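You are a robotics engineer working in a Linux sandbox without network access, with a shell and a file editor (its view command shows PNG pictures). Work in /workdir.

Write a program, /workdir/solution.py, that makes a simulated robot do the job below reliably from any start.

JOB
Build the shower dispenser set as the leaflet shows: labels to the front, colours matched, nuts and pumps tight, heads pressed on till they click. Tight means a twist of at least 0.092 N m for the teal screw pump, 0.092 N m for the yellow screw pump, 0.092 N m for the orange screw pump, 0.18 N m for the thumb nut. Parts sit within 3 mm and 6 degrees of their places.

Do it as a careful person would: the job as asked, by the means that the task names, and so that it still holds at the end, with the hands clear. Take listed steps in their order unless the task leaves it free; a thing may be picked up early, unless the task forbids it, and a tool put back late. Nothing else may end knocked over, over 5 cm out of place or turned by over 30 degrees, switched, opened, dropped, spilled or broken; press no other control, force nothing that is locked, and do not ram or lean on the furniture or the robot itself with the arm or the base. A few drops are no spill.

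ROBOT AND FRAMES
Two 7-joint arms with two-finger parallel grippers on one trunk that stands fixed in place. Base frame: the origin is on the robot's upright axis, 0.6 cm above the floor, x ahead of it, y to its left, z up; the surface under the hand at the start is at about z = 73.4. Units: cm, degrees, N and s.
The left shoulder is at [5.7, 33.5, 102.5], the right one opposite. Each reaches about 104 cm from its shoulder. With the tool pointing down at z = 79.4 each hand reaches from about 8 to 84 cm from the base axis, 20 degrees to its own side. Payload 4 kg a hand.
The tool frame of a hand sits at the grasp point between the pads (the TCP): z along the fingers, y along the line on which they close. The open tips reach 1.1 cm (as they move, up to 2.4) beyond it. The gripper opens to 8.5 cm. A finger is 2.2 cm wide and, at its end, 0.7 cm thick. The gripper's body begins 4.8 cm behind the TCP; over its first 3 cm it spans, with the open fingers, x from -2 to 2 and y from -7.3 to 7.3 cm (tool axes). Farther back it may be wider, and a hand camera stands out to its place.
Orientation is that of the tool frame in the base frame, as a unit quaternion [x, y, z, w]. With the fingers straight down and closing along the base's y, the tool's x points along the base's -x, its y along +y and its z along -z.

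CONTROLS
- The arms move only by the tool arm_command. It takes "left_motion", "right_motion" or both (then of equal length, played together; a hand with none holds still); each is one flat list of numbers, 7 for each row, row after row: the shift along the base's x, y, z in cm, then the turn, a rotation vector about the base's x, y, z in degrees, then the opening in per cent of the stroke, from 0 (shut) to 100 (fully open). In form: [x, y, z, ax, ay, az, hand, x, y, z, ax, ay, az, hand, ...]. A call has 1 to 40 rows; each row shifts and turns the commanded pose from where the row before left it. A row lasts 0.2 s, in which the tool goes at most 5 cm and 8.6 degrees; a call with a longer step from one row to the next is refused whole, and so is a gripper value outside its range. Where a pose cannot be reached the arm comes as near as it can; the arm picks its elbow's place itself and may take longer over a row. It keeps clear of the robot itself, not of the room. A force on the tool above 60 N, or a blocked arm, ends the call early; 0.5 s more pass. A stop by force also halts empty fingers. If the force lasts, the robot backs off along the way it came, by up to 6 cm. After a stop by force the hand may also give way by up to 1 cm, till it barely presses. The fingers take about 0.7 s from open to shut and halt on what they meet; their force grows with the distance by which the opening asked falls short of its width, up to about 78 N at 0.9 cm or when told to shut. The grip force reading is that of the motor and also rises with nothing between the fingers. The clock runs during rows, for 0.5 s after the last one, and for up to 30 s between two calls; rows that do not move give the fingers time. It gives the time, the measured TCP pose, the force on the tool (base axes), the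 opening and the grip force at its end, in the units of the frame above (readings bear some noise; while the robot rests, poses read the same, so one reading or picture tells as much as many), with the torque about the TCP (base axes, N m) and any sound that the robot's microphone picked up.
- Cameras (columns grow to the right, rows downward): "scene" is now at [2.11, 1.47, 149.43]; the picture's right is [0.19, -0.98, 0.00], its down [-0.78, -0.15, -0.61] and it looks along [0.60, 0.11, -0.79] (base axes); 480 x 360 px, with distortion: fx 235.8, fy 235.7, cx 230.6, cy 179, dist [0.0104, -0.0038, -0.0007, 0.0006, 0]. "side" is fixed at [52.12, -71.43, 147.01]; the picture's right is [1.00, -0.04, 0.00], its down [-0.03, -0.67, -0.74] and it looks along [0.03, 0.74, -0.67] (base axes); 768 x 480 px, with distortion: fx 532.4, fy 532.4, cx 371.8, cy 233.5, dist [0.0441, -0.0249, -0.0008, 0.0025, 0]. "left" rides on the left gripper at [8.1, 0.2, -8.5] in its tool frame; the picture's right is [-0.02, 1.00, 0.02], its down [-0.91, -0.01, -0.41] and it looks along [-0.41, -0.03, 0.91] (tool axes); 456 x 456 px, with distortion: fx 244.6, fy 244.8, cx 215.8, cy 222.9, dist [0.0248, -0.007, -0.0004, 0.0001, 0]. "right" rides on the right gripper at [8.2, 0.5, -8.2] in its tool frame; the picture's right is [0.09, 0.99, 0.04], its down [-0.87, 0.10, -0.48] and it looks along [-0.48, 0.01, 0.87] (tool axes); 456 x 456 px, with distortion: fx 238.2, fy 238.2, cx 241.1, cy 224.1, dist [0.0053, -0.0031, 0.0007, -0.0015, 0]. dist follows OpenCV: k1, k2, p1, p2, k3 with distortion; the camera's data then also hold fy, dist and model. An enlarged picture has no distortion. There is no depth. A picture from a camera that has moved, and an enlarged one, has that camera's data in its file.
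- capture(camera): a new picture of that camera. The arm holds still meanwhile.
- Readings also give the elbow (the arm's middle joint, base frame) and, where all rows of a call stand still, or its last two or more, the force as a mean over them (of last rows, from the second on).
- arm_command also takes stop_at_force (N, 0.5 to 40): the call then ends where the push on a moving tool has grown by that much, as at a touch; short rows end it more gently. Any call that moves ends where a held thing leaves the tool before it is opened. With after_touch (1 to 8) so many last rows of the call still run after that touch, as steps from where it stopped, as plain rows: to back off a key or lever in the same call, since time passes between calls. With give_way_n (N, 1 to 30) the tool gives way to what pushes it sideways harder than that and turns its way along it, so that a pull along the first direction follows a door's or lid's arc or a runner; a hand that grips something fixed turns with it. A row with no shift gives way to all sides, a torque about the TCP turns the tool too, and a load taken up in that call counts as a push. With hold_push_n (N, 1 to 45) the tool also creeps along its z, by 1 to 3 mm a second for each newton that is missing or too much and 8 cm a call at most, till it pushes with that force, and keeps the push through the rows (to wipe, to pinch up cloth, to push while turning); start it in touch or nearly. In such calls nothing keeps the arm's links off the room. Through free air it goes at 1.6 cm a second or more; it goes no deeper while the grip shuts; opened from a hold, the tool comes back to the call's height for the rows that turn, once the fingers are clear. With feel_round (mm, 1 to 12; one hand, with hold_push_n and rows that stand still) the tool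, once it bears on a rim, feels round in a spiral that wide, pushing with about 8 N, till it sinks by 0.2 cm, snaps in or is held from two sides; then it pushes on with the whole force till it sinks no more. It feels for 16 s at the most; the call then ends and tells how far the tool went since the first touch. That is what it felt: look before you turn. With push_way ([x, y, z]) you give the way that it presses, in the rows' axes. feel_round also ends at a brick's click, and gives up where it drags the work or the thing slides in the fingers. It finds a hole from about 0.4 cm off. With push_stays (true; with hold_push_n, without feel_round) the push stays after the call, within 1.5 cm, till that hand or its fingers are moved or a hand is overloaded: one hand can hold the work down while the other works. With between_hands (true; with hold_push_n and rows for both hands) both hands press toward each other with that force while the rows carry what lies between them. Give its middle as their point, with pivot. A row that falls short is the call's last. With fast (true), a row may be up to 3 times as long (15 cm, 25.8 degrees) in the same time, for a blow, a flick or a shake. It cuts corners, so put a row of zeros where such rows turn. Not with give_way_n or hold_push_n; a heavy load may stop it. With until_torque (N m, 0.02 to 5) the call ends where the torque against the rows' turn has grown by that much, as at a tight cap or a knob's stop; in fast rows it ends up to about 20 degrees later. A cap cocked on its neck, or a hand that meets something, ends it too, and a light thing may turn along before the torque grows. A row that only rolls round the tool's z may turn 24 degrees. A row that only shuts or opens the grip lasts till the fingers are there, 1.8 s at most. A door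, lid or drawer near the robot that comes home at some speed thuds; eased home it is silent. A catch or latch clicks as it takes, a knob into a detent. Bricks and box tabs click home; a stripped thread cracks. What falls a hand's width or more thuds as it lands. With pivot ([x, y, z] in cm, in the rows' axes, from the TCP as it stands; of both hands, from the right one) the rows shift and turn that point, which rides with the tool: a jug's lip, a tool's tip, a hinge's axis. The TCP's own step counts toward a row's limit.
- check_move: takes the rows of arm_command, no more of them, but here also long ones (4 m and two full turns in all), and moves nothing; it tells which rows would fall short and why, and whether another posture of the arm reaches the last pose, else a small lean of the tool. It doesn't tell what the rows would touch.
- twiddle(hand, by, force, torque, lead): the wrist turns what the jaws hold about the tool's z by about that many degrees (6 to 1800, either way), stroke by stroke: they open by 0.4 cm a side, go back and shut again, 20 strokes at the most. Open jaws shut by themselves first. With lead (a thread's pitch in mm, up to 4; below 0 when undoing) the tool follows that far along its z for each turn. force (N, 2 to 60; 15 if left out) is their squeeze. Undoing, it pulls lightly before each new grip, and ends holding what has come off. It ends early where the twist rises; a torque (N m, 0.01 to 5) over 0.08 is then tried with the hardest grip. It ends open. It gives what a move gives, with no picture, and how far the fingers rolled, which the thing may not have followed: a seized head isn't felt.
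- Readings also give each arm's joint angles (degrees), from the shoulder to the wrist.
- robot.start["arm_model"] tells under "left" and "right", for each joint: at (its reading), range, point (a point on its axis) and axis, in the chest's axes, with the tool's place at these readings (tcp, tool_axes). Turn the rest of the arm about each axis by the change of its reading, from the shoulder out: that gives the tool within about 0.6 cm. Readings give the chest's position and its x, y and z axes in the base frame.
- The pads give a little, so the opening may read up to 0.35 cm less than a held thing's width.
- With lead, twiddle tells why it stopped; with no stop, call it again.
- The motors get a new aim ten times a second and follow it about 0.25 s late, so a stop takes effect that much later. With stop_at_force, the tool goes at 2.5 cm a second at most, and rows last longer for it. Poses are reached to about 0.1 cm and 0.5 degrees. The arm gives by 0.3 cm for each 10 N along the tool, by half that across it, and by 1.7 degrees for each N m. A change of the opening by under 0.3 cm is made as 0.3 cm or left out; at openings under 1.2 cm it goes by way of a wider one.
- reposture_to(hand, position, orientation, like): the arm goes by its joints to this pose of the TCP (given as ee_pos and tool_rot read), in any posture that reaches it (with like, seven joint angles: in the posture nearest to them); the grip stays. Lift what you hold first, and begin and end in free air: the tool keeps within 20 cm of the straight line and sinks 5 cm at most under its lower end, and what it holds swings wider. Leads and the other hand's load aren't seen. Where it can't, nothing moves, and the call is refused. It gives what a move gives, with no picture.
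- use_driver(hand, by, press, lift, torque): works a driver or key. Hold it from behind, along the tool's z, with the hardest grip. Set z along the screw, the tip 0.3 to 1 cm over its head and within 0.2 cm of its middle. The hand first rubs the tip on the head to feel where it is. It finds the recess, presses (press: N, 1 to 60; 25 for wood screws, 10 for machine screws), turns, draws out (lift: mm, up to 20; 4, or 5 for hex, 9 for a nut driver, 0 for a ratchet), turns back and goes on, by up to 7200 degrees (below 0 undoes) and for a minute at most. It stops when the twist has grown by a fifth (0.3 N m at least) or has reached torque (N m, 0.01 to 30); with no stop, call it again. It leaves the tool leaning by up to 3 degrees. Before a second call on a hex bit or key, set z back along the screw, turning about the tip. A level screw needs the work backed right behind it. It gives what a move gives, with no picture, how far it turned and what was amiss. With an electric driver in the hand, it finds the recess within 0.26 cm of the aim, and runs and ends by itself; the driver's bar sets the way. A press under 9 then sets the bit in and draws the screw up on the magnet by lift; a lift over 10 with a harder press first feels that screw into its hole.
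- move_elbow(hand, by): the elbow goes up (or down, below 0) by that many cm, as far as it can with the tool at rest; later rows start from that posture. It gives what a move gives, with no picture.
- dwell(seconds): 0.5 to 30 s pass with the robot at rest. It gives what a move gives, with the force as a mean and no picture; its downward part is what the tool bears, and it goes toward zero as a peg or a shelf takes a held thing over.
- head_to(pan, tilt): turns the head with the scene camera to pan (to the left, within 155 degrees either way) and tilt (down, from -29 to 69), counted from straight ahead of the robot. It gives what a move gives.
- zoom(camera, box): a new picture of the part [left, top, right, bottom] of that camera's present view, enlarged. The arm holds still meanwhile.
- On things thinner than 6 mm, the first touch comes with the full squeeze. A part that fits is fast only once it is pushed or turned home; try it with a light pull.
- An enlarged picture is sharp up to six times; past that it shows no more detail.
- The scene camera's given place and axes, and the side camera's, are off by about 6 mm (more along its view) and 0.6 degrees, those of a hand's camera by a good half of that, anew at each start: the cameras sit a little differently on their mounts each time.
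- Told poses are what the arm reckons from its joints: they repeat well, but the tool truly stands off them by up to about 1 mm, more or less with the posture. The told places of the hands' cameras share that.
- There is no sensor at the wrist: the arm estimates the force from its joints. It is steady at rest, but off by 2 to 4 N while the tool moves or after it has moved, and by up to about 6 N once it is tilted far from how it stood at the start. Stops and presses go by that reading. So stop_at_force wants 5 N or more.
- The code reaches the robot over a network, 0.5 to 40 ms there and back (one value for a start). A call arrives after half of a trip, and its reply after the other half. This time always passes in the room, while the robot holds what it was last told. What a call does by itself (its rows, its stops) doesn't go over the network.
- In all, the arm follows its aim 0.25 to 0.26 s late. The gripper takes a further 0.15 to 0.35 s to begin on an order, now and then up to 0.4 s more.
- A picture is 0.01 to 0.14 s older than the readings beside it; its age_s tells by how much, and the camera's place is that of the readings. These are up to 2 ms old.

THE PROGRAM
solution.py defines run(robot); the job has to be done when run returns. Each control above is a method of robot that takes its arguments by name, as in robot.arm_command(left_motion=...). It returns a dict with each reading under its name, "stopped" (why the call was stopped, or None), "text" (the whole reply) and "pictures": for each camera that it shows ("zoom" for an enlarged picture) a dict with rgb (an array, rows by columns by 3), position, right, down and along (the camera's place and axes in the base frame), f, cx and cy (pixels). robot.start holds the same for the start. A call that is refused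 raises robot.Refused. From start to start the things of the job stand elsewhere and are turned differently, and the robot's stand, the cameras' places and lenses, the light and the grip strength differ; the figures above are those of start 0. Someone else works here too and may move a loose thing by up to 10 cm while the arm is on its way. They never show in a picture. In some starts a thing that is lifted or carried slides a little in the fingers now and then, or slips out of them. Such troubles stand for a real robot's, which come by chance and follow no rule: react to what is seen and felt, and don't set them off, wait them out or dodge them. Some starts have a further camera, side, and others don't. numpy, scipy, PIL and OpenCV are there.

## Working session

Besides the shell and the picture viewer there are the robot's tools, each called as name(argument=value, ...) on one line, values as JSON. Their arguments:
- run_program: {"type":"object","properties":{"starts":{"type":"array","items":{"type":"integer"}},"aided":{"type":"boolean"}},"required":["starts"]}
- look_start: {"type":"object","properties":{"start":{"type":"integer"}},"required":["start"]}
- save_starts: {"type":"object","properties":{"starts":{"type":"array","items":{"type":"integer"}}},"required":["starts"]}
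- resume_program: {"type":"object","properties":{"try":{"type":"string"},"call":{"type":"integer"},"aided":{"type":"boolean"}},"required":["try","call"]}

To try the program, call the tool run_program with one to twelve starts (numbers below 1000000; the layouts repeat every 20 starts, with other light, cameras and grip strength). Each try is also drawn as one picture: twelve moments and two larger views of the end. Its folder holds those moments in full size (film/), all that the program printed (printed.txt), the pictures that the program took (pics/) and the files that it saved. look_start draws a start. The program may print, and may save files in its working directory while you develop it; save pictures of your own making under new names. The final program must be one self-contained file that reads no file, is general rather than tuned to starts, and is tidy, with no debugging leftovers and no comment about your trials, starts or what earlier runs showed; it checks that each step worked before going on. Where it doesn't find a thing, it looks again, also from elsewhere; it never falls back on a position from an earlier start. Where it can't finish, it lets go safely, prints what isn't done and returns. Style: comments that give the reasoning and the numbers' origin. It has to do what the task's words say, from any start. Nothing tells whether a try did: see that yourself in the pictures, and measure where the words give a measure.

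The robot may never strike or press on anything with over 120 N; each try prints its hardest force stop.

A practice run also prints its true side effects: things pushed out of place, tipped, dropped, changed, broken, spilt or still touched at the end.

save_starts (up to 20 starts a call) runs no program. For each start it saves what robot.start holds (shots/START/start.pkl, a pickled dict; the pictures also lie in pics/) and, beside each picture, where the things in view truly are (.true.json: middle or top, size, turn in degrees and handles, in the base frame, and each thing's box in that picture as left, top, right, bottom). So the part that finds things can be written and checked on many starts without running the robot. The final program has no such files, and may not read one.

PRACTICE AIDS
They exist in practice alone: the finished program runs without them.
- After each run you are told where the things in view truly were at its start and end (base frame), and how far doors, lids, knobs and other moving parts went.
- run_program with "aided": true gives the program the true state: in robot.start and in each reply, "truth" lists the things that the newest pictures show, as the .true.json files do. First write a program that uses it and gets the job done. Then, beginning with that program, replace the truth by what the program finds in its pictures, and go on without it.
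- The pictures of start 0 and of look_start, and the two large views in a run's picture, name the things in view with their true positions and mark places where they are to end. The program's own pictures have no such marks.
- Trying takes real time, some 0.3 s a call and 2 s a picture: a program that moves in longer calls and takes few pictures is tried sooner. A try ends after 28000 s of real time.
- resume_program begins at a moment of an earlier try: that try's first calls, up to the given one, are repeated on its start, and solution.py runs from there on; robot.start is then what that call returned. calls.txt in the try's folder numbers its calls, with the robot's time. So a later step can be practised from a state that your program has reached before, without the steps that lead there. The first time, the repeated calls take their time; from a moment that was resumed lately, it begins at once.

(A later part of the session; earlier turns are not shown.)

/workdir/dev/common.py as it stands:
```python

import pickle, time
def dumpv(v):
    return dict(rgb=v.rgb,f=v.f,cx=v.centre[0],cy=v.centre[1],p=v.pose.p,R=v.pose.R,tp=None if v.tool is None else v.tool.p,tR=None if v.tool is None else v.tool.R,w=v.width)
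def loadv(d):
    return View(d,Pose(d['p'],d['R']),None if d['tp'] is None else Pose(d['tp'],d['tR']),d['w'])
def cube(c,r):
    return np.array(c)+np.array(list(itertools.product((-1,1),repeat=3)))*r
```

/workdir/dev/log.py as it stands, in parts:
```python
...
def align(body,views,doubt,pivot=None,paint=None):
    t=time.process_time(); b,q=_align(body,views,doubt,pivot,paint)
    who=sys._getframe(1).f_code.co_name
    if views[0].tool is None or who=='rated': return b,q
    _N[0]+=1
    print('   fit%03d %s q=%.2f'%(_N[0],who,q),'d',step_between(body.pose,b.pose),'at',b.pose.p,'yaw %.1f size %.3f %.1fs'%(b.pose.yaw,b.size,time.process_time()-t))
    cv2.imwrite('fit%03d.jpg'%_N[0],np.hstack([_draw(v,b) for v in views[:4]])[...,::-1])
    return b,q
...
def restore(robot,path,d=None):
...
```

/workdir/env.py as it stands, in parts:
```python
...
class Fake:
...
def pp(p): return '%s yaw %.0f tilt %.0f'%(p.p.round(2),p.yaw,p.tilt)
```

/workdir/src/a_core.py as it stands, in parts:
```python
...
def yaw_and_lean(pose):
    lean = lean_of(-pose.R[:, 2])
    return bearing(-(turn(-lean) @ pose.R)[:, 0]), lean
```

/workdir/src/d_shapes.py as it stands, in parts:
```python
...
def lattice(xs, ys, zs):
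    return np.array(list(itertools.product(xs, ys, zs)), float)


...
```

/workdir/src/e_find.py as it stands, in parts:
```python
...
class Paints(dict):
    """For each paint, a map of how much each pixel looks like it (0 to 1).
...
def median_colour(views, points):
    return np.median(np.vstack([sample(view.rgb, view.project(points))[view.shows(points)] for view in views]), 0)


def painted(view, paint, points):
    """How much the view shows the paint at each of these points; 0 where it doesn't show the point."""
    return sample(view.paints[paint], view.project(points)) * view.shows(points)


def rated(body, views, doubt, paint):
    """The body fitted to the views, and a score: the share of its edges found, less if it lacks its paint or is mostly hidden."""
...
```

```bash
cd /workdir && cat src/c_edges.py
```

```text
# ---------------------------------------------------------------- edge models

class Shape:
    """A thing in its own frame: points on its edges, and solids that hide what lies behind them."""

    def __init__(self, core=None, halo=None):
        self.core, self.halo = core, halo       # points that show the thing's own colour, and points that must not
        self.samples = np.zeros((0, 11))        # place, direction, outward way, rounding, weight
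        self.boxes, self.drums = [], []

    def _add(self, places, ways, weight, rounding=0.0, outward=(0, 0, 0)):
        count = len(places)
        for side in {rounding, -rounding}:
            columns = [places, np.broadcast_to(ways, (count, 3)), np.broadcast_to(outward, (count, 3)),
                       np.full((count, 1), side), np.full((count, 1), weight)]
            self.samples = np.vstack([self.samples, np.hstack(columns)])

    def line(self, a, b, count, weight=1.0, rounding=0.0, outward=(0, 0, 0)):
        """A straight edge. With a rounding, a to b is the axis of a rod whose outline is meant."""
        a, b = np.array(a, float), np.array(b, float)
        places = a + np.outer((np.arange(count) + 0.7) / (count + 0.4), b - a)
        self._add(places, unit(b - a), weight, rounding, unit(np.array(outward, float)))

    def frame(self, half_x, half_y, z, counts, at=(0, 0), weight=1.0, rounding=0.0, facing=1):
        """Four level edges; rounded ones belong to the top (facing 1) or the foot (-1) of a block."""
        half_x, half_y, z = half_x - rounding, half_y - rounding, z - facing * rounding
        x, y = at
        for s in (-1, 1):
            self.line((x - half_x, y + s * half_y, z), (x + half_x, y + s * half_y, z), counts[0],
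                      weight, rounding, (0, s, facing))
            self.line((x + s * half_x, y - half_y, z), (x + s * half_x, y + half_y, z), counts[1],
                      weight, rounding, (s, 0, facing))

    def ring(self, radius, z, count, at=(0, 0), weight=1.0):
        angles = 2 * np.pi * np.arange(count) / count
        spokes = np.stack([np.cos(angles), np.sin(angles), 0 * angles], 1)
        self._add(spokes * radius + [*at, z], np.cross(UP, spokes), weight)

    def box(self, half_x, half_y, foot, top, at=(0, 0)):
        self.boxes.append(np.array([[at[0] - half_x, at[1] - half_y, foot], [at[0] + half_x, at[1] + half_y, top]]))

    def drum(self, radius, foot, top, count, at=(0, 0), weight=1.0):
        """An upright cylinder: a solid, and its two flanks as edges."""
        self.drums.append((np.array(at, float), radius, foot, top))
        self.line((*at, foot), (*at, top), count, weight, radius)

    def holding(self, other, place):
        """This shape with another one added at a place."""
        shape = Shape(self.core, self.halo)
        shape.samples = np.vstack([self.samples, other.samples + np.pad(place, (0, 8))])
        shape.boxes = self.boxes + [box + place for box in other.boxes]
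        shape.drums = self.drums + [(at + place[:2], radius, foot + place[2], top + place[2])
                                    for at, radius, foot, top in other.drums]
        return shape

    def hides(self, points, eye, swell=-0.03):
        """Which points have one of the solids, grown by `swell`, between them and the eye."""
        ray = eye - points
        ray[np.abs(ray) < 1e-9] = 1e-9
        hidden = np.zeros(len(points), bool)

        def crosses(low, high):
            a, b = (low - swell - points) / ray, (high + swell - points) / ray
            return np.maximum(np.minimum(a, b).max(1), 0) < np.minimum(np.maximum(a, b).min(1), 1)

        if not (self.boxes or self.drums) or not crosses(*self.corners[[0, -1]]).any():
            return hidden
        for low, high in self.boxes:
            hidden |= crosses(low, high)
        for at, radius, foot, top in self.drums:
            off, flat = points[:, :2] - at, (ray[:, :2] ** 2).sum(1)
            nearest = -(off * ray[:, :2]).sum(1) / flat
            half = np.sqrt(np.maximum(nearest ** 2 - ((off ** 2).sum(1) - (radius + swell) ** 2) / flat, 0))
            a, b = (foot - swell - points[:, 2]) / ray[:, 2], (top + swell - points[:, 2]) / ray[:, 2]
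            enter = np.maximum(np.maximum(nearest - half, np.minimum(a, b)), 0)
            hidden |= enter < np.minimum(np.minimum(nearest + half, np.maximum(a, b)), 1)
        return hidden

    def distance(self, points):
        """From each point to the nearest solid, below 0 inside one."""
        beyond = [np.maximum(low - points, points - high) for low, high in self.boxes]
        beyond += [np.stack([norm(points[:, :2] - at) - radius, foot - points[:, 2], points[:, 2] - top], 1)
                   for at, radius, foot, top in self.drums]
        beyond = np.array(beyond)
        return (norm(np.maximum(beyond, 0)) + np.minimum(beyond.max(2), 0)).min(0)

    def corners(self):
        """The corners of the box round all solids."""
        ends = np.vstack(self.boxes + [[[*(at - radius), foot], [*(at + radius), top]] for at, radius, foot, top in self.drums])
        return np.array(list(itertools.product(*zip(ends.min(0), ends.max(0)))))

    def outline(self, eye):
        """Places, directions and weights of the edges as seen from the eye; hidden ones weigh nothing."""
        places, ways, outward = self.samples[:, 0:3], self.samples[:, 3:6], self.samples[:, 6:9]
        rounding, weights = self.samples[:, 9:10], self.samples[:, 10]
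        offset = rounding * unit(np.cross(ways, eye - places))
        outermost = (offset * outward).sum(1) >= 0.7 * norm(offset) * norm(outward)
        places = places + offset
        return places, ways, weights * (outermost & ~self.hides(places, eye))


class Body:
    """A shape at a pose and a size."""

    def __init__(self, shape, pose, size=1.0):
        self.shape, self.pose, self.size = shape, pose, size

    def __call__(self, points):
        return self.pose(np.asarray(points, float) * self.size)

    def local(self, points):
        return self.pose.inv()(points) / self.size

    def at(self, pose):
        return Body(self.shape, pose, self.size)

    @property
    def corners(self):
        return self(self.shape.corners)

    def distance(self, points):
        return self.shape.distance(self.local(points)) * self.size

    @property
    def middle(self):
        return self(self.shape.core.mean(0))

    @property
    def foot(self):
        """The height of its lowest point."""
        edges = self.shape.samples
        level = norm((edges[:, 3:6] @ self.pose.R.T)[:, :2])
        return (self(edges[:, :3])[:, 2] - self.size * abs(edges[:, 9]) * level).min()

    def around(self, margin):
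        return np.vstack([self.corners + margin * way for way in np.vstack([np.eye(3), -np.eye(3)])])

    def put_on(self, z):
        return self.at(self.pose.raised(z - self.foot))

    def hides(self, points, eye, swell):
        return self.shape.hides(self.local(points), self.local(eye), swell)

    def trace(self, view):
        """The edges in a view: places, pixels, normals in the picture and weights (0 where hidden)."""
        places, ways, weights = self.shape.outline(self.local(view.pose.p))
        places = self(places)
        pixels = view.project(places)
        along = unit(view.project(places + 0.01 * ways @ self.pose.R.T) - pixels)
        weights[weights > 0] *= view.shows(places[weights > 0])
        return places, pixels, along[:, ::-1] * [1, -1], weights


def sample(image, pixels):
    """Values of an image at an array of pixel places, 0 outside it."""
    flat = np.asarray(pixels, np.float32).reshape(-1, 2)
    count = len(flat)
    rows = np.resize(flat, (count // 1024 + 1, 1024, 2))        # remap wants a map of modest sides
    values = cv2.remap(image, rows, None, cv2.INTER_LINEAR)
    return values.reshape(-1, *image.shape[2:])[:count].reshape(pixels.shape[:-1] + image.shape[2:])


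class Edges:
    """Colour gradients of a picture, with the level below which they are only grain."""

    def __init__(self, rgb):
        smooth = cv2.GaussianBlur(rgb.astype(np.float32), (0, 0), 0.8)
        self.dx = cv2.Sobel(smooth, cv2.CV_32F, 1, 0, scale=1 / 8)
        self.dy = cv2.Sobel(smooth, cv2.CV_32F, 0, 1, scale=1 / 8)
        self.grain = 1.0 + 1.5 * float(np.median(norm(self.dx[::4, ::4])))
        self.fields = {}

    def nearest(self, pixels, normals, reach):
        """Along each normal: the way to the likeliest edge within reach, and its clearness (0 to 1)."""
        steps = np.arange(-np.ceil(reach) - 1, np.ceil(reach) + 2)
        along = normals[:, ::-1] * [1, -1]
        spots = (pixels[:, None, None] + steps[:, None, None] * normals[:, None, None]
                 + np.array([-2.0, 0, 2.0])[:, None] * along[:, None, None])
        dx, dy = sample(self.dx, spots).mean(2), sample(self.dy, spots).mean(2)
        across = norm(dx * normals[:, None, :1] + dy * normals[:, None, 1:])
        askew = norm(dx * along[:, None, :1] + dy * along[:, None, 1:])[:, 1:-1]
        before, peak, after = across[:, :-2], across[:, 1:-1], across[:, 2:]
        clear = peak ** 2 / (peak ** 2 + (1.5 * self.grain) ** 2) * ((peak >= before) & (peak > after))
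        # A sharpened picture rings beside strong edges, so much weaker neighbours count for less.
        clear *= (askew < 0.5 * peak) * np.minimum(1, 3 * peak / (peak.max(1, keepdims=True) + 1e-6))
        best = np.argmax(clear * np.exp(-(steps[1:-1] / reach) ** 2), 1)
        rows = np.arange(len(best))
        a, b, c = before[rows, best], peak[rows, best], after[rows, best]
        return steps[best + 1] + np.clip((c - a) / np.maximum(2 * (2 * b - a - c), 1e-6), -1, 1), clear[rows, best]

    def ridges(self):
        """Thin edges as vectors at twice their angle, so that the two sides of a line don't cancel."""
        xx, yy, xy = (self.dx ** 2).sum(2), (self.dy ** 2).sum(2), (self.dx * self.dy).sum(2)
        doubled = np.dstack([xx - yy, 2 * xy])
        power = norm(doubled)
        angle = np.arctan2(doubled[..., 1], doubled[..., 0]) / 2
        here = np.dstack(np.indices(power.shape, np.float32)[::-1])
        normal = np.dstack([np.cos(angle), np.sin(angle)])
        ridge = (power >= sample(power, here + normal)) & (power > sample(power, here - normal))
        return doubled * (ridge / (power + (2 * self.grain) ** 2))[..., None]

    def field(self, pixels, blur):
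        """The ridges at these places, spread by `blur` pixels and at most 1 long."""
        # Each spread picture is kept, so there are few of them, and the smooth ones are thinned out.
        blur = 1.25 ** round(np.log(max(blur, 1.0)) / np.log(1.25))
        step = int(blur / 2) + 1
        if blur not in self.fields:
            spread = cv2.GaussianBlur(self.ridges, (0, 0), blur)[::step, ::step] * np.float32(blur * 2.5)
            self.fields[blur] = spread / np.maximum(norm(spread), 1)[..., None]
        return sample(self.fields[blur], pixels / step)


# ---------------------------------------------------------------- fitting a body to pictures
#
# A "doubt" lists how far off a first guess may be: shifts along x, y, z (cm), turns about
# x, y, z (degrees) and the size (a fraction). A zero keeps that figure as it is.

def changed(body, change, pivot):
    return Body(body.shape, body.pose.turned(change[3:6], pivot).moved(change[:3]), body.size * (1 + change[6]))


def pixels_per_cm(view, places):
    return view.f / max(float(np.median((places - view.pose.p) @ view.pose.R[:, 2])), 1.0)


def match(body, view, changes, pivot, blur, paint=None, most=160):
    """How well the body, changed in each of these ways, lies on edges (and on its own colour)."""
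    places, _, normals, weights = body.trace(view)
    chosen = np.flatnonzero(weights)
    if len(chosen) < 8:
        return np.zeros(len(changes))
    chosen = chosen[np.linspace(0, len(chosen) - 1, min(most, len(chosen))).astype(int)]
    turns = Rotation.from_rotvec(changes[:, 3:6], degrees=True).as_matrix().transpose(0, 2, 1)

    def spots(points):
        grown = (points - body.pose.p) * (1 + changes[:, 6, None, None]) + body.pose.p
        return view.project((grown - pivot) @ turns + pivot + changes[:, None, :3])

    x, y = normals[chosen].T
    field = view.edges.field(spots(places[chosen]), blur * pixels_per_cm(view, places[chosen]))
    agreement = np.maximum(field[..., 0] * (x * x - y * y) + field[..., 1] * 2 * x * y, 0)
    score = agreement @ weights[chosen] / weights[chosen].sum()
    if paint:
        score = (score + sample(view.paints[paint], spots(body(body.shape.core))).mean(1)) / 2
        if body.shape.halo is not None:
            score -= sample(view.paints[paint], spots(body(body.shape.halo))).mean(1) / 2
    return score


def search(body, views, doubt, pivot, paint, count=1200):
    """The best few poses within the doubt: random tries, narrowed round the best as the blur shrinks."""
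    radius = np.percentile(norm(body(body.shape.samples[:, :3]) - pivot), 80)
    lever = np.array([1, 1, 1, *[np.radians(radius)] * 3, radius])      # cm that a unit of each change moves an edge
    finest = 1.2 / max(pixels_per_cm(view, body.pose.p[None]) for view in views)
    blur = max((doubt * lever).max() / 7, finest)
    random = np.random.default_rng(0)
    changes = np.vstack([np.zeros(7), random.uniform(-1, 1, (2 * count, 7)) * doubt])
    for _ in range(2 + int(np.log(blur / finest) / np.log(1.6) + 0.99)):
        scores = sum(match(body, view, changes, pivot, max(blur, finest), paint) for view in views)
        best = []
        for change in changes[np.argsort(-scores)[:300]]:
            if len(best) < 12 and all(norm((change - other) * lever) > blur for other in best):
                best.append(change)
        steps = random.normal(size=(count, 7)) * np.minimum(doubt / 2, blur / lever) * random.uniform(0.3, 1.3, (count, 1))
        changes = np.clip(np.vstack([best, np.resize(best, (count, 7)) + steps]), -1.3 * doubt, 1.3 * doubt)
        blur = max(blur / 1.6, 0.7 * finest)
    distinct = [change for change in best if norm((change - best[0]) * lever) > 2.5 * finest]
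    return best[:1] + distinct[:2]


def misfits(body, view, reach):
    """Compare the body's edges with the nearest ones in the view. For each visible edge point, returns its place,
    its misfit, what a shift of the point along x, y and z does to that, its weight and the clearness of its edge.
    """
    places, pixels, normals, weights = body.trace(view)
    places, pixels, normals, weights = (a[weights > 0] for a in (places, pixels, normals, weights))
    if len(places) < 8:
        return np.zeros((0, 3)), np.zeros(0), np.zeros((0, 3)), np.zeros(0), np.zeros(0)
    miss, clear = view.edges.nearest(pixels, normals, reach)
    slant = -((pixels - view.centre) * normals).sum(1, keepdims=True)
    pull = np.hstack([view.f * normals, slant]) @ view.pose.R.T / ((places - view.pose.p) @ view.pose.R[:, 2:])
    # One unit of misfit: a pixel, or the 0.02 cm to which models and arm poses are good.
    unit_miss = max(1.0, 0.02 * pixels_per_cm(view, places))
    return places, miss / unit_miss, pull / unit_miss, weights, clear


def effects(places, pull, pivot, origin):
    """What each of the seven figures of a change does to the misfits."""
    return np.hstack([pull, np.radians(np.cross(places - pivot, pull)), (pull * (places - origin)).sum(1, keepdims=True)])


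def robust_step(rows, misses, trust, reach, doubt, change):
    """The change, improved by least squares that ignore far misses, and the weight left to each miss."""
    free, step = doubt > 0, np.zeros(len(doubt))
    prior, used = 1 / doubt[free] ** 2, rows[:, free]
    for _ in range(6):
        weights = trust / (1 + ((misses - rows @ step) / (0.6 * reach)) ** 2) ** 2
        step[free] = np.linalg.solve(used.T @ (used * weights[:, None]) + np.diag(prior),
                                     used.T @ (weights * misses) - prior * change[free])
    return change + step, weights


def polish(body, views, doubt, pivot, change):
    """Pull the body onto the nearest edges. Returns it and the share of its edges found."""
    for reach in (4, 3, 2, 2):
        now = changed(body, change, pivot)
        places, misses, pull, weights, clear = map(np.concatenate, zip(*(misfits(now, view, reach) for view in views)))
        if not len(places):
            return body, 0.0
        rows = effects(places, pull, pivot + change[:3], now.pose.p)
        change, found = robust_step(rows, misses, weights * clear, reach, doubt, change)
    return changed(body, change, pivot), float(found.sum() / weights.sum())


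def align(body, views, doubt, pivot=None, paint=None):
    """Fit a body to the views. Returns it with the share of its edges that were found."""
    doubt = np.array(doubt, float)
    pivot = body.pose.p if pivot is None else np.asarray(pivot, float)
    return max((polish(body, views, doubt, pivot, change) for change in search(body, views, doubt, pivot, paint)),
               key=lambda fitted: fitted[1])


def adjust_cameras(body, cameras):
    """Fit a body on the table and the hand cameras' mounts together.

    Each camera comes as its views of its own pads and of the body. The pads fix its place, but its aim only
    to 0.3 degrees; views of one body from all round fix the aim. Returns the body, and each camera's
    correction in its tool frame.
    """
    # The unknowns: a change of the body, one of each camera, and the arm's own error at each view.
    doubt = np.r_[[1, 1, 1, 0, 0, 2, 0.03], ([0.5] * 6 + [0]) * len(cameras),
                  [0.03] * 3 * sum(len(views) for _, views in cameras)]
    change = np.zeros(len(doubt))

    def correction(k):
        return Pose(change[7 * k:7 * k + 3], turn(change[7 * k + 3:7 * k + 6]))

    for reach in (5, 4, 3, 2, 2, 2):
        now, terms, column = changed(body, change[:7], body.pose.p), [], 7 + 7 * len(cameras)
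        for k, (pad_views, views) in enumerate(cameras, 1):
            for view in pad_views + views:
                of_body, seen = view in views, copy.copy(view)
                seen.pose = view.tool @ correction(k) @ view.tool.inv() @ view.pose
                if of_body:
                    seen.pose = seen.pose.moved(change[column:column + 3])
                places, misses, pull, weights, clear = misfits(now if of_body else Body(pads_shape(view.width), view.tool), seen, reach)
                rows = np.zeros((len(places), len(change)))
                rows[:, 7 * k:7 * k + 7] = -effects(view.tool.inv()(places), pull @ view.tool.R, 0, 0)
                if of_body:
                    rows[:, :7], rows[:, column:column + 3] = effects(places, pull, now.pose.p, now.pose.p), -pull
                    column += 3
                terms.append((rows, misses, weights * clear * (1 if of_body else 0.3)))
        change, _ = robust_step(*map(np.concatenate, zip(*terms)), reach, doubt, change)
    return changed(body, change[:7], body.pose.p), [correction(k + 1) for k in range(len(cameras))]
```

```bash
cd /workdir && sed -n 44,240p src/d_shapes.py; cat > t35.py <<'E'
from env import *
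import re
for f in sorted(glob.glob('runs/02[4-9]*/state_sb1.pkl')):
    folder=os.path.dirname(f); ov=sorted(glob.glob(folder+'/over*.pkl'))
    if len(ov)<2: continue
    try: job=restore(Fake(),f)
    except Exception as e: continue
    b=job.bench; v=loadv(pickle.load(open(ov[1],'rb')))
    v.paints=Paints(v.rgb, median_colour([v], lattice(range(45, 80, 2), range(-25, 50, 2), [b.table])))
    body,sc=rated(b.stand,[v],[1.5,1.5,0,0,0,8,0.08],'black')
    print(folder,len(b.things),'score %.2f colour %.2f share %.2f'%(sc,painted(v,'black',body(body.shape.core)).mean(),align(body,[v],[1,1,0,0,0,2,0])[1]))
E
python t35.py
```

```text
        shape.box(1.9, 1.7, -8.0, tip - 3.8, (0, side * (width / 2 + 1.7)))
    return shape


# The parts' measures (cm) were taken from close pictures of a set whose stand is 25.14 cm long.
# Sets differ by one common factor, which is fitted on the stand. Each frame has its origin in
# the middle of the part's foot, and the front toward -y.
PLATE = 0.98                # top of the stand's plate: floor of the pockets and of the dish's frame
DISH_Y, ROW_Y = -2.906, 2.81
PITCH, POST_X = 6.19, 11.026
DISH_FLOOR = 0.38
BAR_SEAT, BAR_THICK, STUD_TOP = 9.96, 0.5, 11.5
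NECK_TOP = 10.81
RACK_TOP, REST_TOP = 9.87, 1.4
STEM_TOP, TUBE = 3.29, 8.5
PUMP_SEAT, HEAD_SEAT = 10.53, 12.92


def walls(shape, half_x, half_y, thick, top, at=(0, 0)):
    """Four walls round a hollow with these inner half sides."""
    for side in (-1, 1):
        shape.box(half_x + thick, thick / 2, 0, top, (at[0], at[1] + side * (half_y + thick / 2)))
        shape.box(thick / 2, half_y + thick, 0, top, (at[0] + side * (half_x + thick / 2), at[1]))


def lattice(xs, ys, zs):
    return np.array(list(itertools.product(xs, ys, zs)), float)


def stand_shape():
    """The floor is as dark as the stand, which is told from it by the bare table all round."""
    shape = Shape(lattice((-11.7, -10, 10, 11.7), (-5, -3, -1, 1, 5), [PLATE]),
                  np.vstack([lattice((-15.5, 15.5), (-5, 0, 5), [0]), lattice((-12, -6, 0, 6, 12), (-9, 9), [0])]))
    shape.frame(12.57, 5.894, PLATE, (40, 24), rounding=0.19)
    shape.frame(12.57, 5.894, 0, (20, 12), rounding=0.19, facing=-1, weight=0.5)
    shape.box(12.47, 5.8, 0.05, PLATE - 0.04)
    shape.frame(8.8, 2.205, 1.17, (20, 8), (0, DISH_Y), 0.4)
    shape.frame(9.08, 2.485, 1.35, (20, 8), (0, DISH_Y), 0.4)
    walls(shape, 8.8, 2.205, 0.28, 1.17, (0, DISH_Y))
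    for x in (-PITCH, 0, PITCH):
        shape.frame(2.576, 2.576, 3.49, (8, 8), (x, ROW_Y), 0.6)
        shape.frame(2.278, 2.278, 3.336, (8, 8), (x, ROW_Y), 0.4)
        walls(shape, 2.278, 2.278, 0.298, 3.336, (x, ROW_Y))
    for x in (-POST_X, POST_X):
        shape.drum(0.573, PLATE, BAR_SEAT, 20, (x, ROW_Y))
        shape.ring(0.573, BAR_SEAT, 16, (x, ROW_Y))
        shape.drum(0.293, BAR_SEAT, STUD_TOP - 0.1, 6, (x, ROW_Y))
        shape.ring(0.19, STUD_TOP, 8, (x, ROW_Y))
    return shape


def dish_shape():
    shape = Shape(lattice(np.linspace(-8, 8, 9), (-1.4, 0, 1.4), [0.9]), lattice((-8, -4, 0, 4, 8), (-5, 5), [0]))
    shape.frame(8.703, 2.131, 1.37, (40, 16))
    shape.frame(8.41, 1.835, 1.27, (40, 16), weight=0.7)
    shape.frame(8.675, 2.1, 0.03, (30, 12), weight=0.5)
    shape.frame(8.41, 1.835, DISH_FLOOR, (30, 12), weight=0.4)
    walls(shape, 8.41, 1.835, 0.28, 1.27)
    shape.box(8.41, 1.835, 0, DISH_FLOOR)
    return shape


def grid_shape():
    shape = Shape(lattice(np.linspace(-7.8, 7.8, 9), (-1.248, 0, 1.248), [1.3]))
    for y in (-1.248, 0, 1.248):
        shape.frame(8.26, 0.47, 1.33, (20, 8), (0, y))
        shape.frame(8.26, 0.47, 0.42, (14, 4), (0, y), 0.4)
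        shape.box(8.26, 0.47, 0.42, 1.33, (0, y))
    for x in (-6.73, 6.73):
        shape.frame(0.56, 1.77, 0.02, (4, 8), (x, 0), 0.5)
        shape.box(0.56, 1.77, 0, 0.42, (x, 0))
        for y in (-0.624, 0.624):       # the battens as they show between the slats
            shape.frame(0.56, 0.06, 0.42, (0, 6), (x, y))
    return shape


def bar_shape():
    shape = Shape(lattice((-11.8, -9.5, -8.3, -3.1, 3.1, 8.3, 9.5, 11.8), (-1.3, 0, 1.3), [BAR_THICK]),
                  lattice((-12, -6, 0, 6, 12), (-4.5, 4.5), [0]))
    shape.frame(12.266, 1.92, BAR_THICK, (50, 14))
    shape.frame(12.266, 1.92, 0, (40, 10), weight=0.5)
    shape.box(12.266, 1.92, 0, BAR_THICK)
    for x in (-PITCH, 0, PITCH):
        shape.ring(1.252, BAR_THICK, 30, (x, 0))
    for x in (-POST_X, POST_X):
        shape.ring(0.358, BAR_THICK, 16, (x, 0))
    return shape


def flask_shape():
    shape = Shape(np.vstack([lattice((-1.3, 0, 1.3), (-1.3, 0, 1.3), [8.8]), lattice((-1.3, 1.3), (-1.3, 1.3), [1])]))
    half, rounding, shoulder = 2.21, 0.66, 8.98
    flat = half - rounding
    shape.frame(half, half, shoulder, (12, 12), rounding=rounding)
    shape.frame(half, half, 0, (8, 8), rounding=rounding, facing=-1, weight=0.4)
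    for x, y in itertools.product((-flat, flat), repeat=2):
        shape.line((x, y, rounding), (x, y, shoulder - rounding), 20, 1, rounding, (x, y, 0))
    shape.box(half, flat, rounding, shoulder - rounding)
    shape.box(flat, half, rounding, shoulder - rounding)
    shape.box(flat, flat, 0, shoulder)
    shape.drum(1.165, shoulder, NECK_TOP, 8)
    shape.ring(1.128, NECK_TOP, 24)
    shape.ring(0.912, NECK_TOP, 24)
    return shape


def nut_shape():
    shape = Shape(lattice((-0.55, 0.55), (-0.55, 0.55), (0.3, 1.1)))
    shape.drum(1.18, 0, 1.16, 6)
    for z, weight in ((1.16, 1.0), (0, 0.5)):
        shape.ring(1.2, z, 48, weight=weight)
        shape.ring(0.396, z, 24, weight=weight)
    return shape


def pump_shape():
    shape = Shape(np.vstack([lattice((-0.88, 0.88), (-0.88, 0.88), [0.5]), lattice((-0.7, 0.7), (-0.7, 0.7), [1.5])]))
    shape.drum(1.43, 0, 1.54, 8)
    shape.drum(1.252, 1.54, 1.74, 0)
    shape.ring(1.43, 0, 48, weight=0.6)
    shape.ring(1.43, 1.54, 48)
    shape.ring(1.252, 1.74, 48, weight=0.4)
    shape.drum(0.39, 1.74, STEM_TOP - 0.1, 10)
    shape.ring(0.39, 1.74, 16)
    shape.ring(0.39, STEM_TOP - 0.1, 16, weight=0.6)
    shape.drum(0.55, -1.6, 0, 4, weight=0.6)
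    shape.drum(0.22, -TUBE, -2.0, 14, weight=0.6)
    shape.ring(0.22, -TUBE, 4, weight=0.4)
    return shape


def head_shape():
    shape = Shape(np.vstack([lattice((-0.55, 0.55), (-0.55, 0.55), (0.4, 1.6)), lattice([0], (-1.7, -2.3, -2.9), [1.4])]))
    shape.drum(1.053, 0, 1.70, 8)
    shape.drum(0.917, 1.70, 1.83, 0)
    shape.ring(1.053, 0, 40, weight=0.5)
    shape.ring(0.53, 0, 16, weight=0.5)
    shape.ring(1.053, 1.70, 40, weight=0.5)
    shape.ring(0.917, 1.83, 40)
    for x, z in itertools.product((-1, 1), repeat=2):
        shape.line((0.238 * x, -1.2, 1.37 + 0.153 * z), (0.238 * x, -3.15, 1.37 + 0.153 * z), 14, 1, 0.12, (x, 0, z))
    for z in (-1, 1):
        shape.line((-0.238, -3.15, 1.37 + 0.153 * z), (0.238, -3.15, 1.37 + 0.153 * z), 5, 1, 0.12, (0, -1, z))
    shape.box(0.33, 1.11, 1.125, 1.615, (0, -2.11))
    return shape


def rack_shape():
    shape = Shape(lattice((-8.5, -3.1, 3.1, 8.5), (-1.5, 0, 1.5), [RACK_TOP]))
    for half_y, foot, top in ((3.33, 0, 0.97), (2.1, 9.16, RACK_TOP)):
        shape.frame(9.19, half_y, top, (30, 10))
        shape.frame(9.19, half_y, foot, (20, 6), weight=0.5)
        shape.box(9.19, half_y, foot, top)
    for x in (-1, 1):
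        shape.box(0.49, 2.1, 0, RACK_TOP, (8.7 * x, 0))
        for y in (-2.1, 2.1):
            shape.line((9.19 * x, y, 1), (9.19 * x, y, 9.2), 12)
            shape.line((8.21 * x, y, 1), (8.21 * x, y, 9.2), 12)
    return shape


def rest_shape():
    """The wooden rest on which the lock bar is laid out."""
    shape = Shape(lattice((-8.9, 8.9), (-2.3, 0, 2.3), [REST_TOP]))
    for x in (-8.9, 8.9):
        shape.frame(0.6, 2.97, REST_TOP, (6, 20), (x, 0))
        shape.box(0.6, 2.97, 0, REST_TOP, (x, 0))
    shape.frame(8.3, 0.75, 0.42, (30, 0))
    shape.box(8.3, 0.75, 0, 0.42)
    return shape


def leaflet_shape():
    """The board lies in the x-y plane, its lower edge along x."""
    shape = Shape(np.vstack([lattice((-17, -2, 18), (2, 5, 8), [0]), lattice((-13.5, -4.5, 4.5), [23.5], [0])]))
    shape.frame(19.72, 14.1, 0, (40, 30), (0, 14.1))
    shape.frame(6.8, 3.15, 0, (24, 12), (9.5, 4.3))        # the dark view from above
    shape.box(19.72, 14.1, -4, 0, (0, 14.1))
    return shape


def carton_shape():
    """The carton of refill pouches: purple, but for a label over the lower part of its front."""
    shape = Shape(lattice((-5, -2.5, 0, 2.5, 5), (-3, 0, 2.5), [14.5]))
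    for z, weight in ((0, 0.5), (15.6, 1.0)):
        shape.frame(6.63, 3.75, z, (14, 10), weight=weight)
    for x, y in itertools.product((-6.63, 6.63), (-3.75, 3.75)):
        shape.line((x, y, 0), (x, y, 15.6), 14)
    shape.line((-6.63, -3.75, 12.5), (6.63, -3.75, 12.5), 14)
    shape.box(6.63, 3.75, 0, 15.6)
    return shape
runs/024_start104 18 score 0.63 colour 0.99 share 0.63
runs/024_start105 12 score 0.14 colour 0.60 share 0.22
runs/024_start107 17 score 0.60 colour 0.91 share 0.63
runs/024_start110 13 score 0.52 colour 0.85 share 0.56
runs/024_start113 13 score 0.56 colour 0.95 share 0.57
runs/024_start118 9 score 0.55 colour 0.78 share 0.62
runs/029_start124 10 score 0.36 colour 0.66 share 0.44
runs/029_start127 12 score 0.58 colour 1.00 share 0.58
runs/029_start130 11 score 0.57 colour 0.90 share 0.60
runs/029_start138 11 score 0.47 colour 0.75 share 0.54
```

```bash
cd /workdir && grep -B5 -A3 -m1 "^SETBACK\|SETBACK" runs/029_start127/log.txt | grep -v "fit[0-9]* " | sed 's/File "[^"]*",//g; s/  */ /g; s/\^//g; s/~//g' | cut -c1-700; grep -n "steps farther" runs/029_start127/log.txt | cut -c1-500; python - <<'E'
from env import *
job=restore(Fake(),'runs/029_start127/state_sb1.pkl')
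for a in job.arms: print(pp(a.pose),yaw_and_lean(a.pose),a.roll_now)
E
grep -h "^ tw\|^ H" runs/029_start1{27,30,33}/log.txt | sed 's/.*\(.\{150\}\)$/\1/' 
```

```text
 lower True [ 0.02 0.02 -0.01 0.07 0.05 -0.14] [-0.1 0. 3. ]
screw left 260 lean 0 proud 0.57 brace 17/30
 tw 260:-0.05 | total 260 tw 260:0.08 | total 520 tw 260:0.01 | total 780 tw 260:0.04 | total 1040 tw 260:-0.22 | total 1300 tw 260:-0.14 | total 1560SETBACK line 300, in send reply = self.link.call("arm_command", **{f"{self.side}_motion": flat}, **options) line 2315, in _logged r=_call(self,name,**a); _CALLS[0]+=1 line 160, in call raise Setback(f"{name} was refused: {refusal}") from None 
== saved sb1 call 259 t 464.0
first thumb nut: arm_command was refused: row 2 steps farther than a row can; nothing moved
UNWIND left [-26.1 60.6 -66. 65.4 53.2 83.3 99.8] [ 15. 11.3 4.7 82.5 -1.1 86.1 -10.2]
120:first thumb nut: arm_command was refused: row 2 steps farther than a row can; nothing moved
305:DONE ['first thumb nut: arm_command was refused: row 2 steps farther than a row can; nothing moved', 'second thumb nut: the right arm fell short of its aim', 'yellow head: it slipped out of the fingers'] 2515s
[64.91 33.9  86.55] yaw -130 tilt 180 (np.float64(50.05455758476107), array([ 0.464,  0.09 , -0.   ])) 81.9
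[69.72 16.95 86.51] yaw 61 tilt 150 (np.float64(-118.58141749898448), array([ 26.507, -14.198,   0.   ])) 210.6
logged     r=_call(self,name,**a); _CALLS[0]+=1   File "solution.py", line 160, in call     raise Setback(f"{name} was refused: {refusal}") from None 
 tw 260:-0.11 | total 260 tw 261:0.04 | total 521 tw 246:0.18  H 1:0.43 2:0.41 2:0.11 2:0.31 2:0.26 2:0.20 2:0.15 | total 780 NIP 0.39
 H 1:0.32 2:0.20 2:0.05 2:0.03 2:0.17 2:0.06 2:0.16 | total 794 NIP 0.32
.02 | total 1791 tw 86:-0.06 | total 1877 tw 86:0.04 | total 1963 tw 86:0.09  H 2:0.24 2:0.49 2:0.30 2:0.42 2:0.27 2:0.42 2:0.46 | total 2062 NIP 0.52
 H 2:0.11 2:0.33 2:0.38 2:0.40 2:0.01 2:0.05 2:-0.07 | total 2076 NIP 0.35
 tw 86:0.14 | total 86 tw 86:-0.02  H 2:0.24 2:0.06 2:-0.05 2:-0.08 2:0.13 2:0.33 2:0.48 | total 185 NIP 0.46
 H 1:0.38 2:0.32 2:0.34 2:0.25 2:0.13 2:0.11 2:0.23 | total 198 NIP 0.29
 | total 260 tw 260:0.05 | total 521 tw 260:0.00 | total 781 tw 261:0.11 | total 1041 tw 246:0.03  H 1:0.32 2:0.34 2:0.39 2:0.52 | total 1295 NIP 0.55
 H 1:0.54 | total 1296 NIP 0.61
 tw 260:0.00 | total 260 tw 260:-0.19 | total 521 tw 260:0.07 | total 781 tw 260:0.02 | total 1040 tw 246:0.17  H 1:0.66 | total 1287 NIP 0.72
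 H 1:0.62 | total 1288 NIP 0.60
total 1167 tw 26:-0.14 | total 1193 tw 26:-0.19 | total 1219 tw 26:-0.08  H 2:-0.09 2:-0.07 2:-0.03 2:0.01 2:-0.02 2:0.05 1:0.48 | total 1258 NIP 0.46
 H 1:0.05 2:0.24 2:0.23 2:0.32 2:0.48 2:0.46 2:0.49 | total 1271 NIP 0.56
 | total 1301 tw 260:0.01 | total 1562 tw 246:-0.09 | total 1808 tw 246:0.21  H 1:0.28 2:0.37 2:0.49 2:0.33 2:0.45 2:0.25 2:0.57 | total 2066 NIP 0.52
 H 1:0.30 2:0.42 2:0.53 | total 2071 NIP 0.37
| total 1302 tw 260:-0.07 | total 1562 tw 247:-0.05 | total 1809 tw 246:0.27  H 1:0.49 2:0.47 2:0.48 2:0.45 2:0.45 2:0.41 3:0.35 | total 2068 NIP 0.47
 H 1:0.37 2:0.35 2:0.43 2:0.57 | total 2075 NIP 0.52
al 260 tw 260:-0.18 | total 521 tw 260:-0.14 | total 781 tw 246:0.07  H 2:-0.12 2:-0.09 2:-0.07 2:-0.14 2:-0.15 2:-0.18 2:-0.23 | total 1040 NIP -0.12
 tw 246:0.16  H 1:0.61 | total 1287 NIP 0.57
 H 1:0.31 2:0.69 | total 1290 NIP 0.84
otal 440 tw 220:0.20 | total 661 tw 220:-0.15 | total 880 tw 206:-0.17  H 2:-0.14 2:-0.12 2:-0.06 2:-0.01 2:-0.01 3:0.02 2:0.04 | total 1100 NIP -0.03
 tw 206:0.46  H 1:0.93 | total 1307 NIP 0.90
 H 1:0.61 | total 1307 NIP 0.47
 tw 260:-0.05 | total 260 tw 260:0.17 | total 520 tw 260:0.07 | total 780 tw 246:0.11 | total 1026 tw 245:0.45  H 1:0.91 | total 1272 NIP 0.82
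 H 1:0.60 | total 1273 NIP 0.48
total 1301 tw 260:-0.02 | total 1561 tw 246:-0.02 | total 1807 tw 246:0.00  H 2:0.06 2:0.05 2:-0.09 2:-0.06 2:0.04 2:0.18 2:0.20 | total 2067 NIP 0.19
 H 2:-0.04 2:-0.11 2:0.07 2:0.22 2:0.25 2:0.35 2:0.33 | total 2080 NIP 0.34
 | total 1301 tw 260:0.03 | total 1562 tw 260:-0.08 | total 1822 tw 246:0.05  H 1:0.22 2:0.27 2:0.31 2:0.23 2:0.18 2:0.13 2:0.22 | total 2082 NIP 0.21
 H 1:0.22 2:0.20 2:0.27 2:0.14 2:0.06 2:0.16 2:0.19 | total 2096 NIP 0.20
6 | total 520 tw 260:-0.05 | total 780 tw 260:-0.02 | total 1040 tw 246:0.09  H 1:0.33 2:0.29 2:0.30 2:0.22 2:0.19 2:0.32 2:0.35 | total 1299 NIP 0.35
 H 1:0.23 2:0.48 2:0.45 2:0.36 2:0.39 3:0.25 2:0.18 | total 1313 NIP 0.46
 260 tw 260:0.22 | total 520 tw 260:0.05 | total 781 tw 260:-0.02 | total 1041 tw 246:0.01  H 1:0.30 2:0.13 2:0.25 2:0.42 2:0.50 | total 1296 NIP 0.38
 H 1:0.36 2:0.33 2:0.27 2:0.30 2:0.24 2:0.41 2:0.46 | total 1309 NIP 0.42
tw 260:-0.01 | total 260 tw 260:0.12 | total 521 tw 260:-0.06 | total 781 tw 246:-0.16 | total 1027 tw 246:0.13  H 1:0.41 2:0.60 | total 1276 NIP 0.56
 H 1:0.46 2:0.41 2:0.31 2:0.19 2:0.32 2:0.55 | total 1287 NIP 0.48
```

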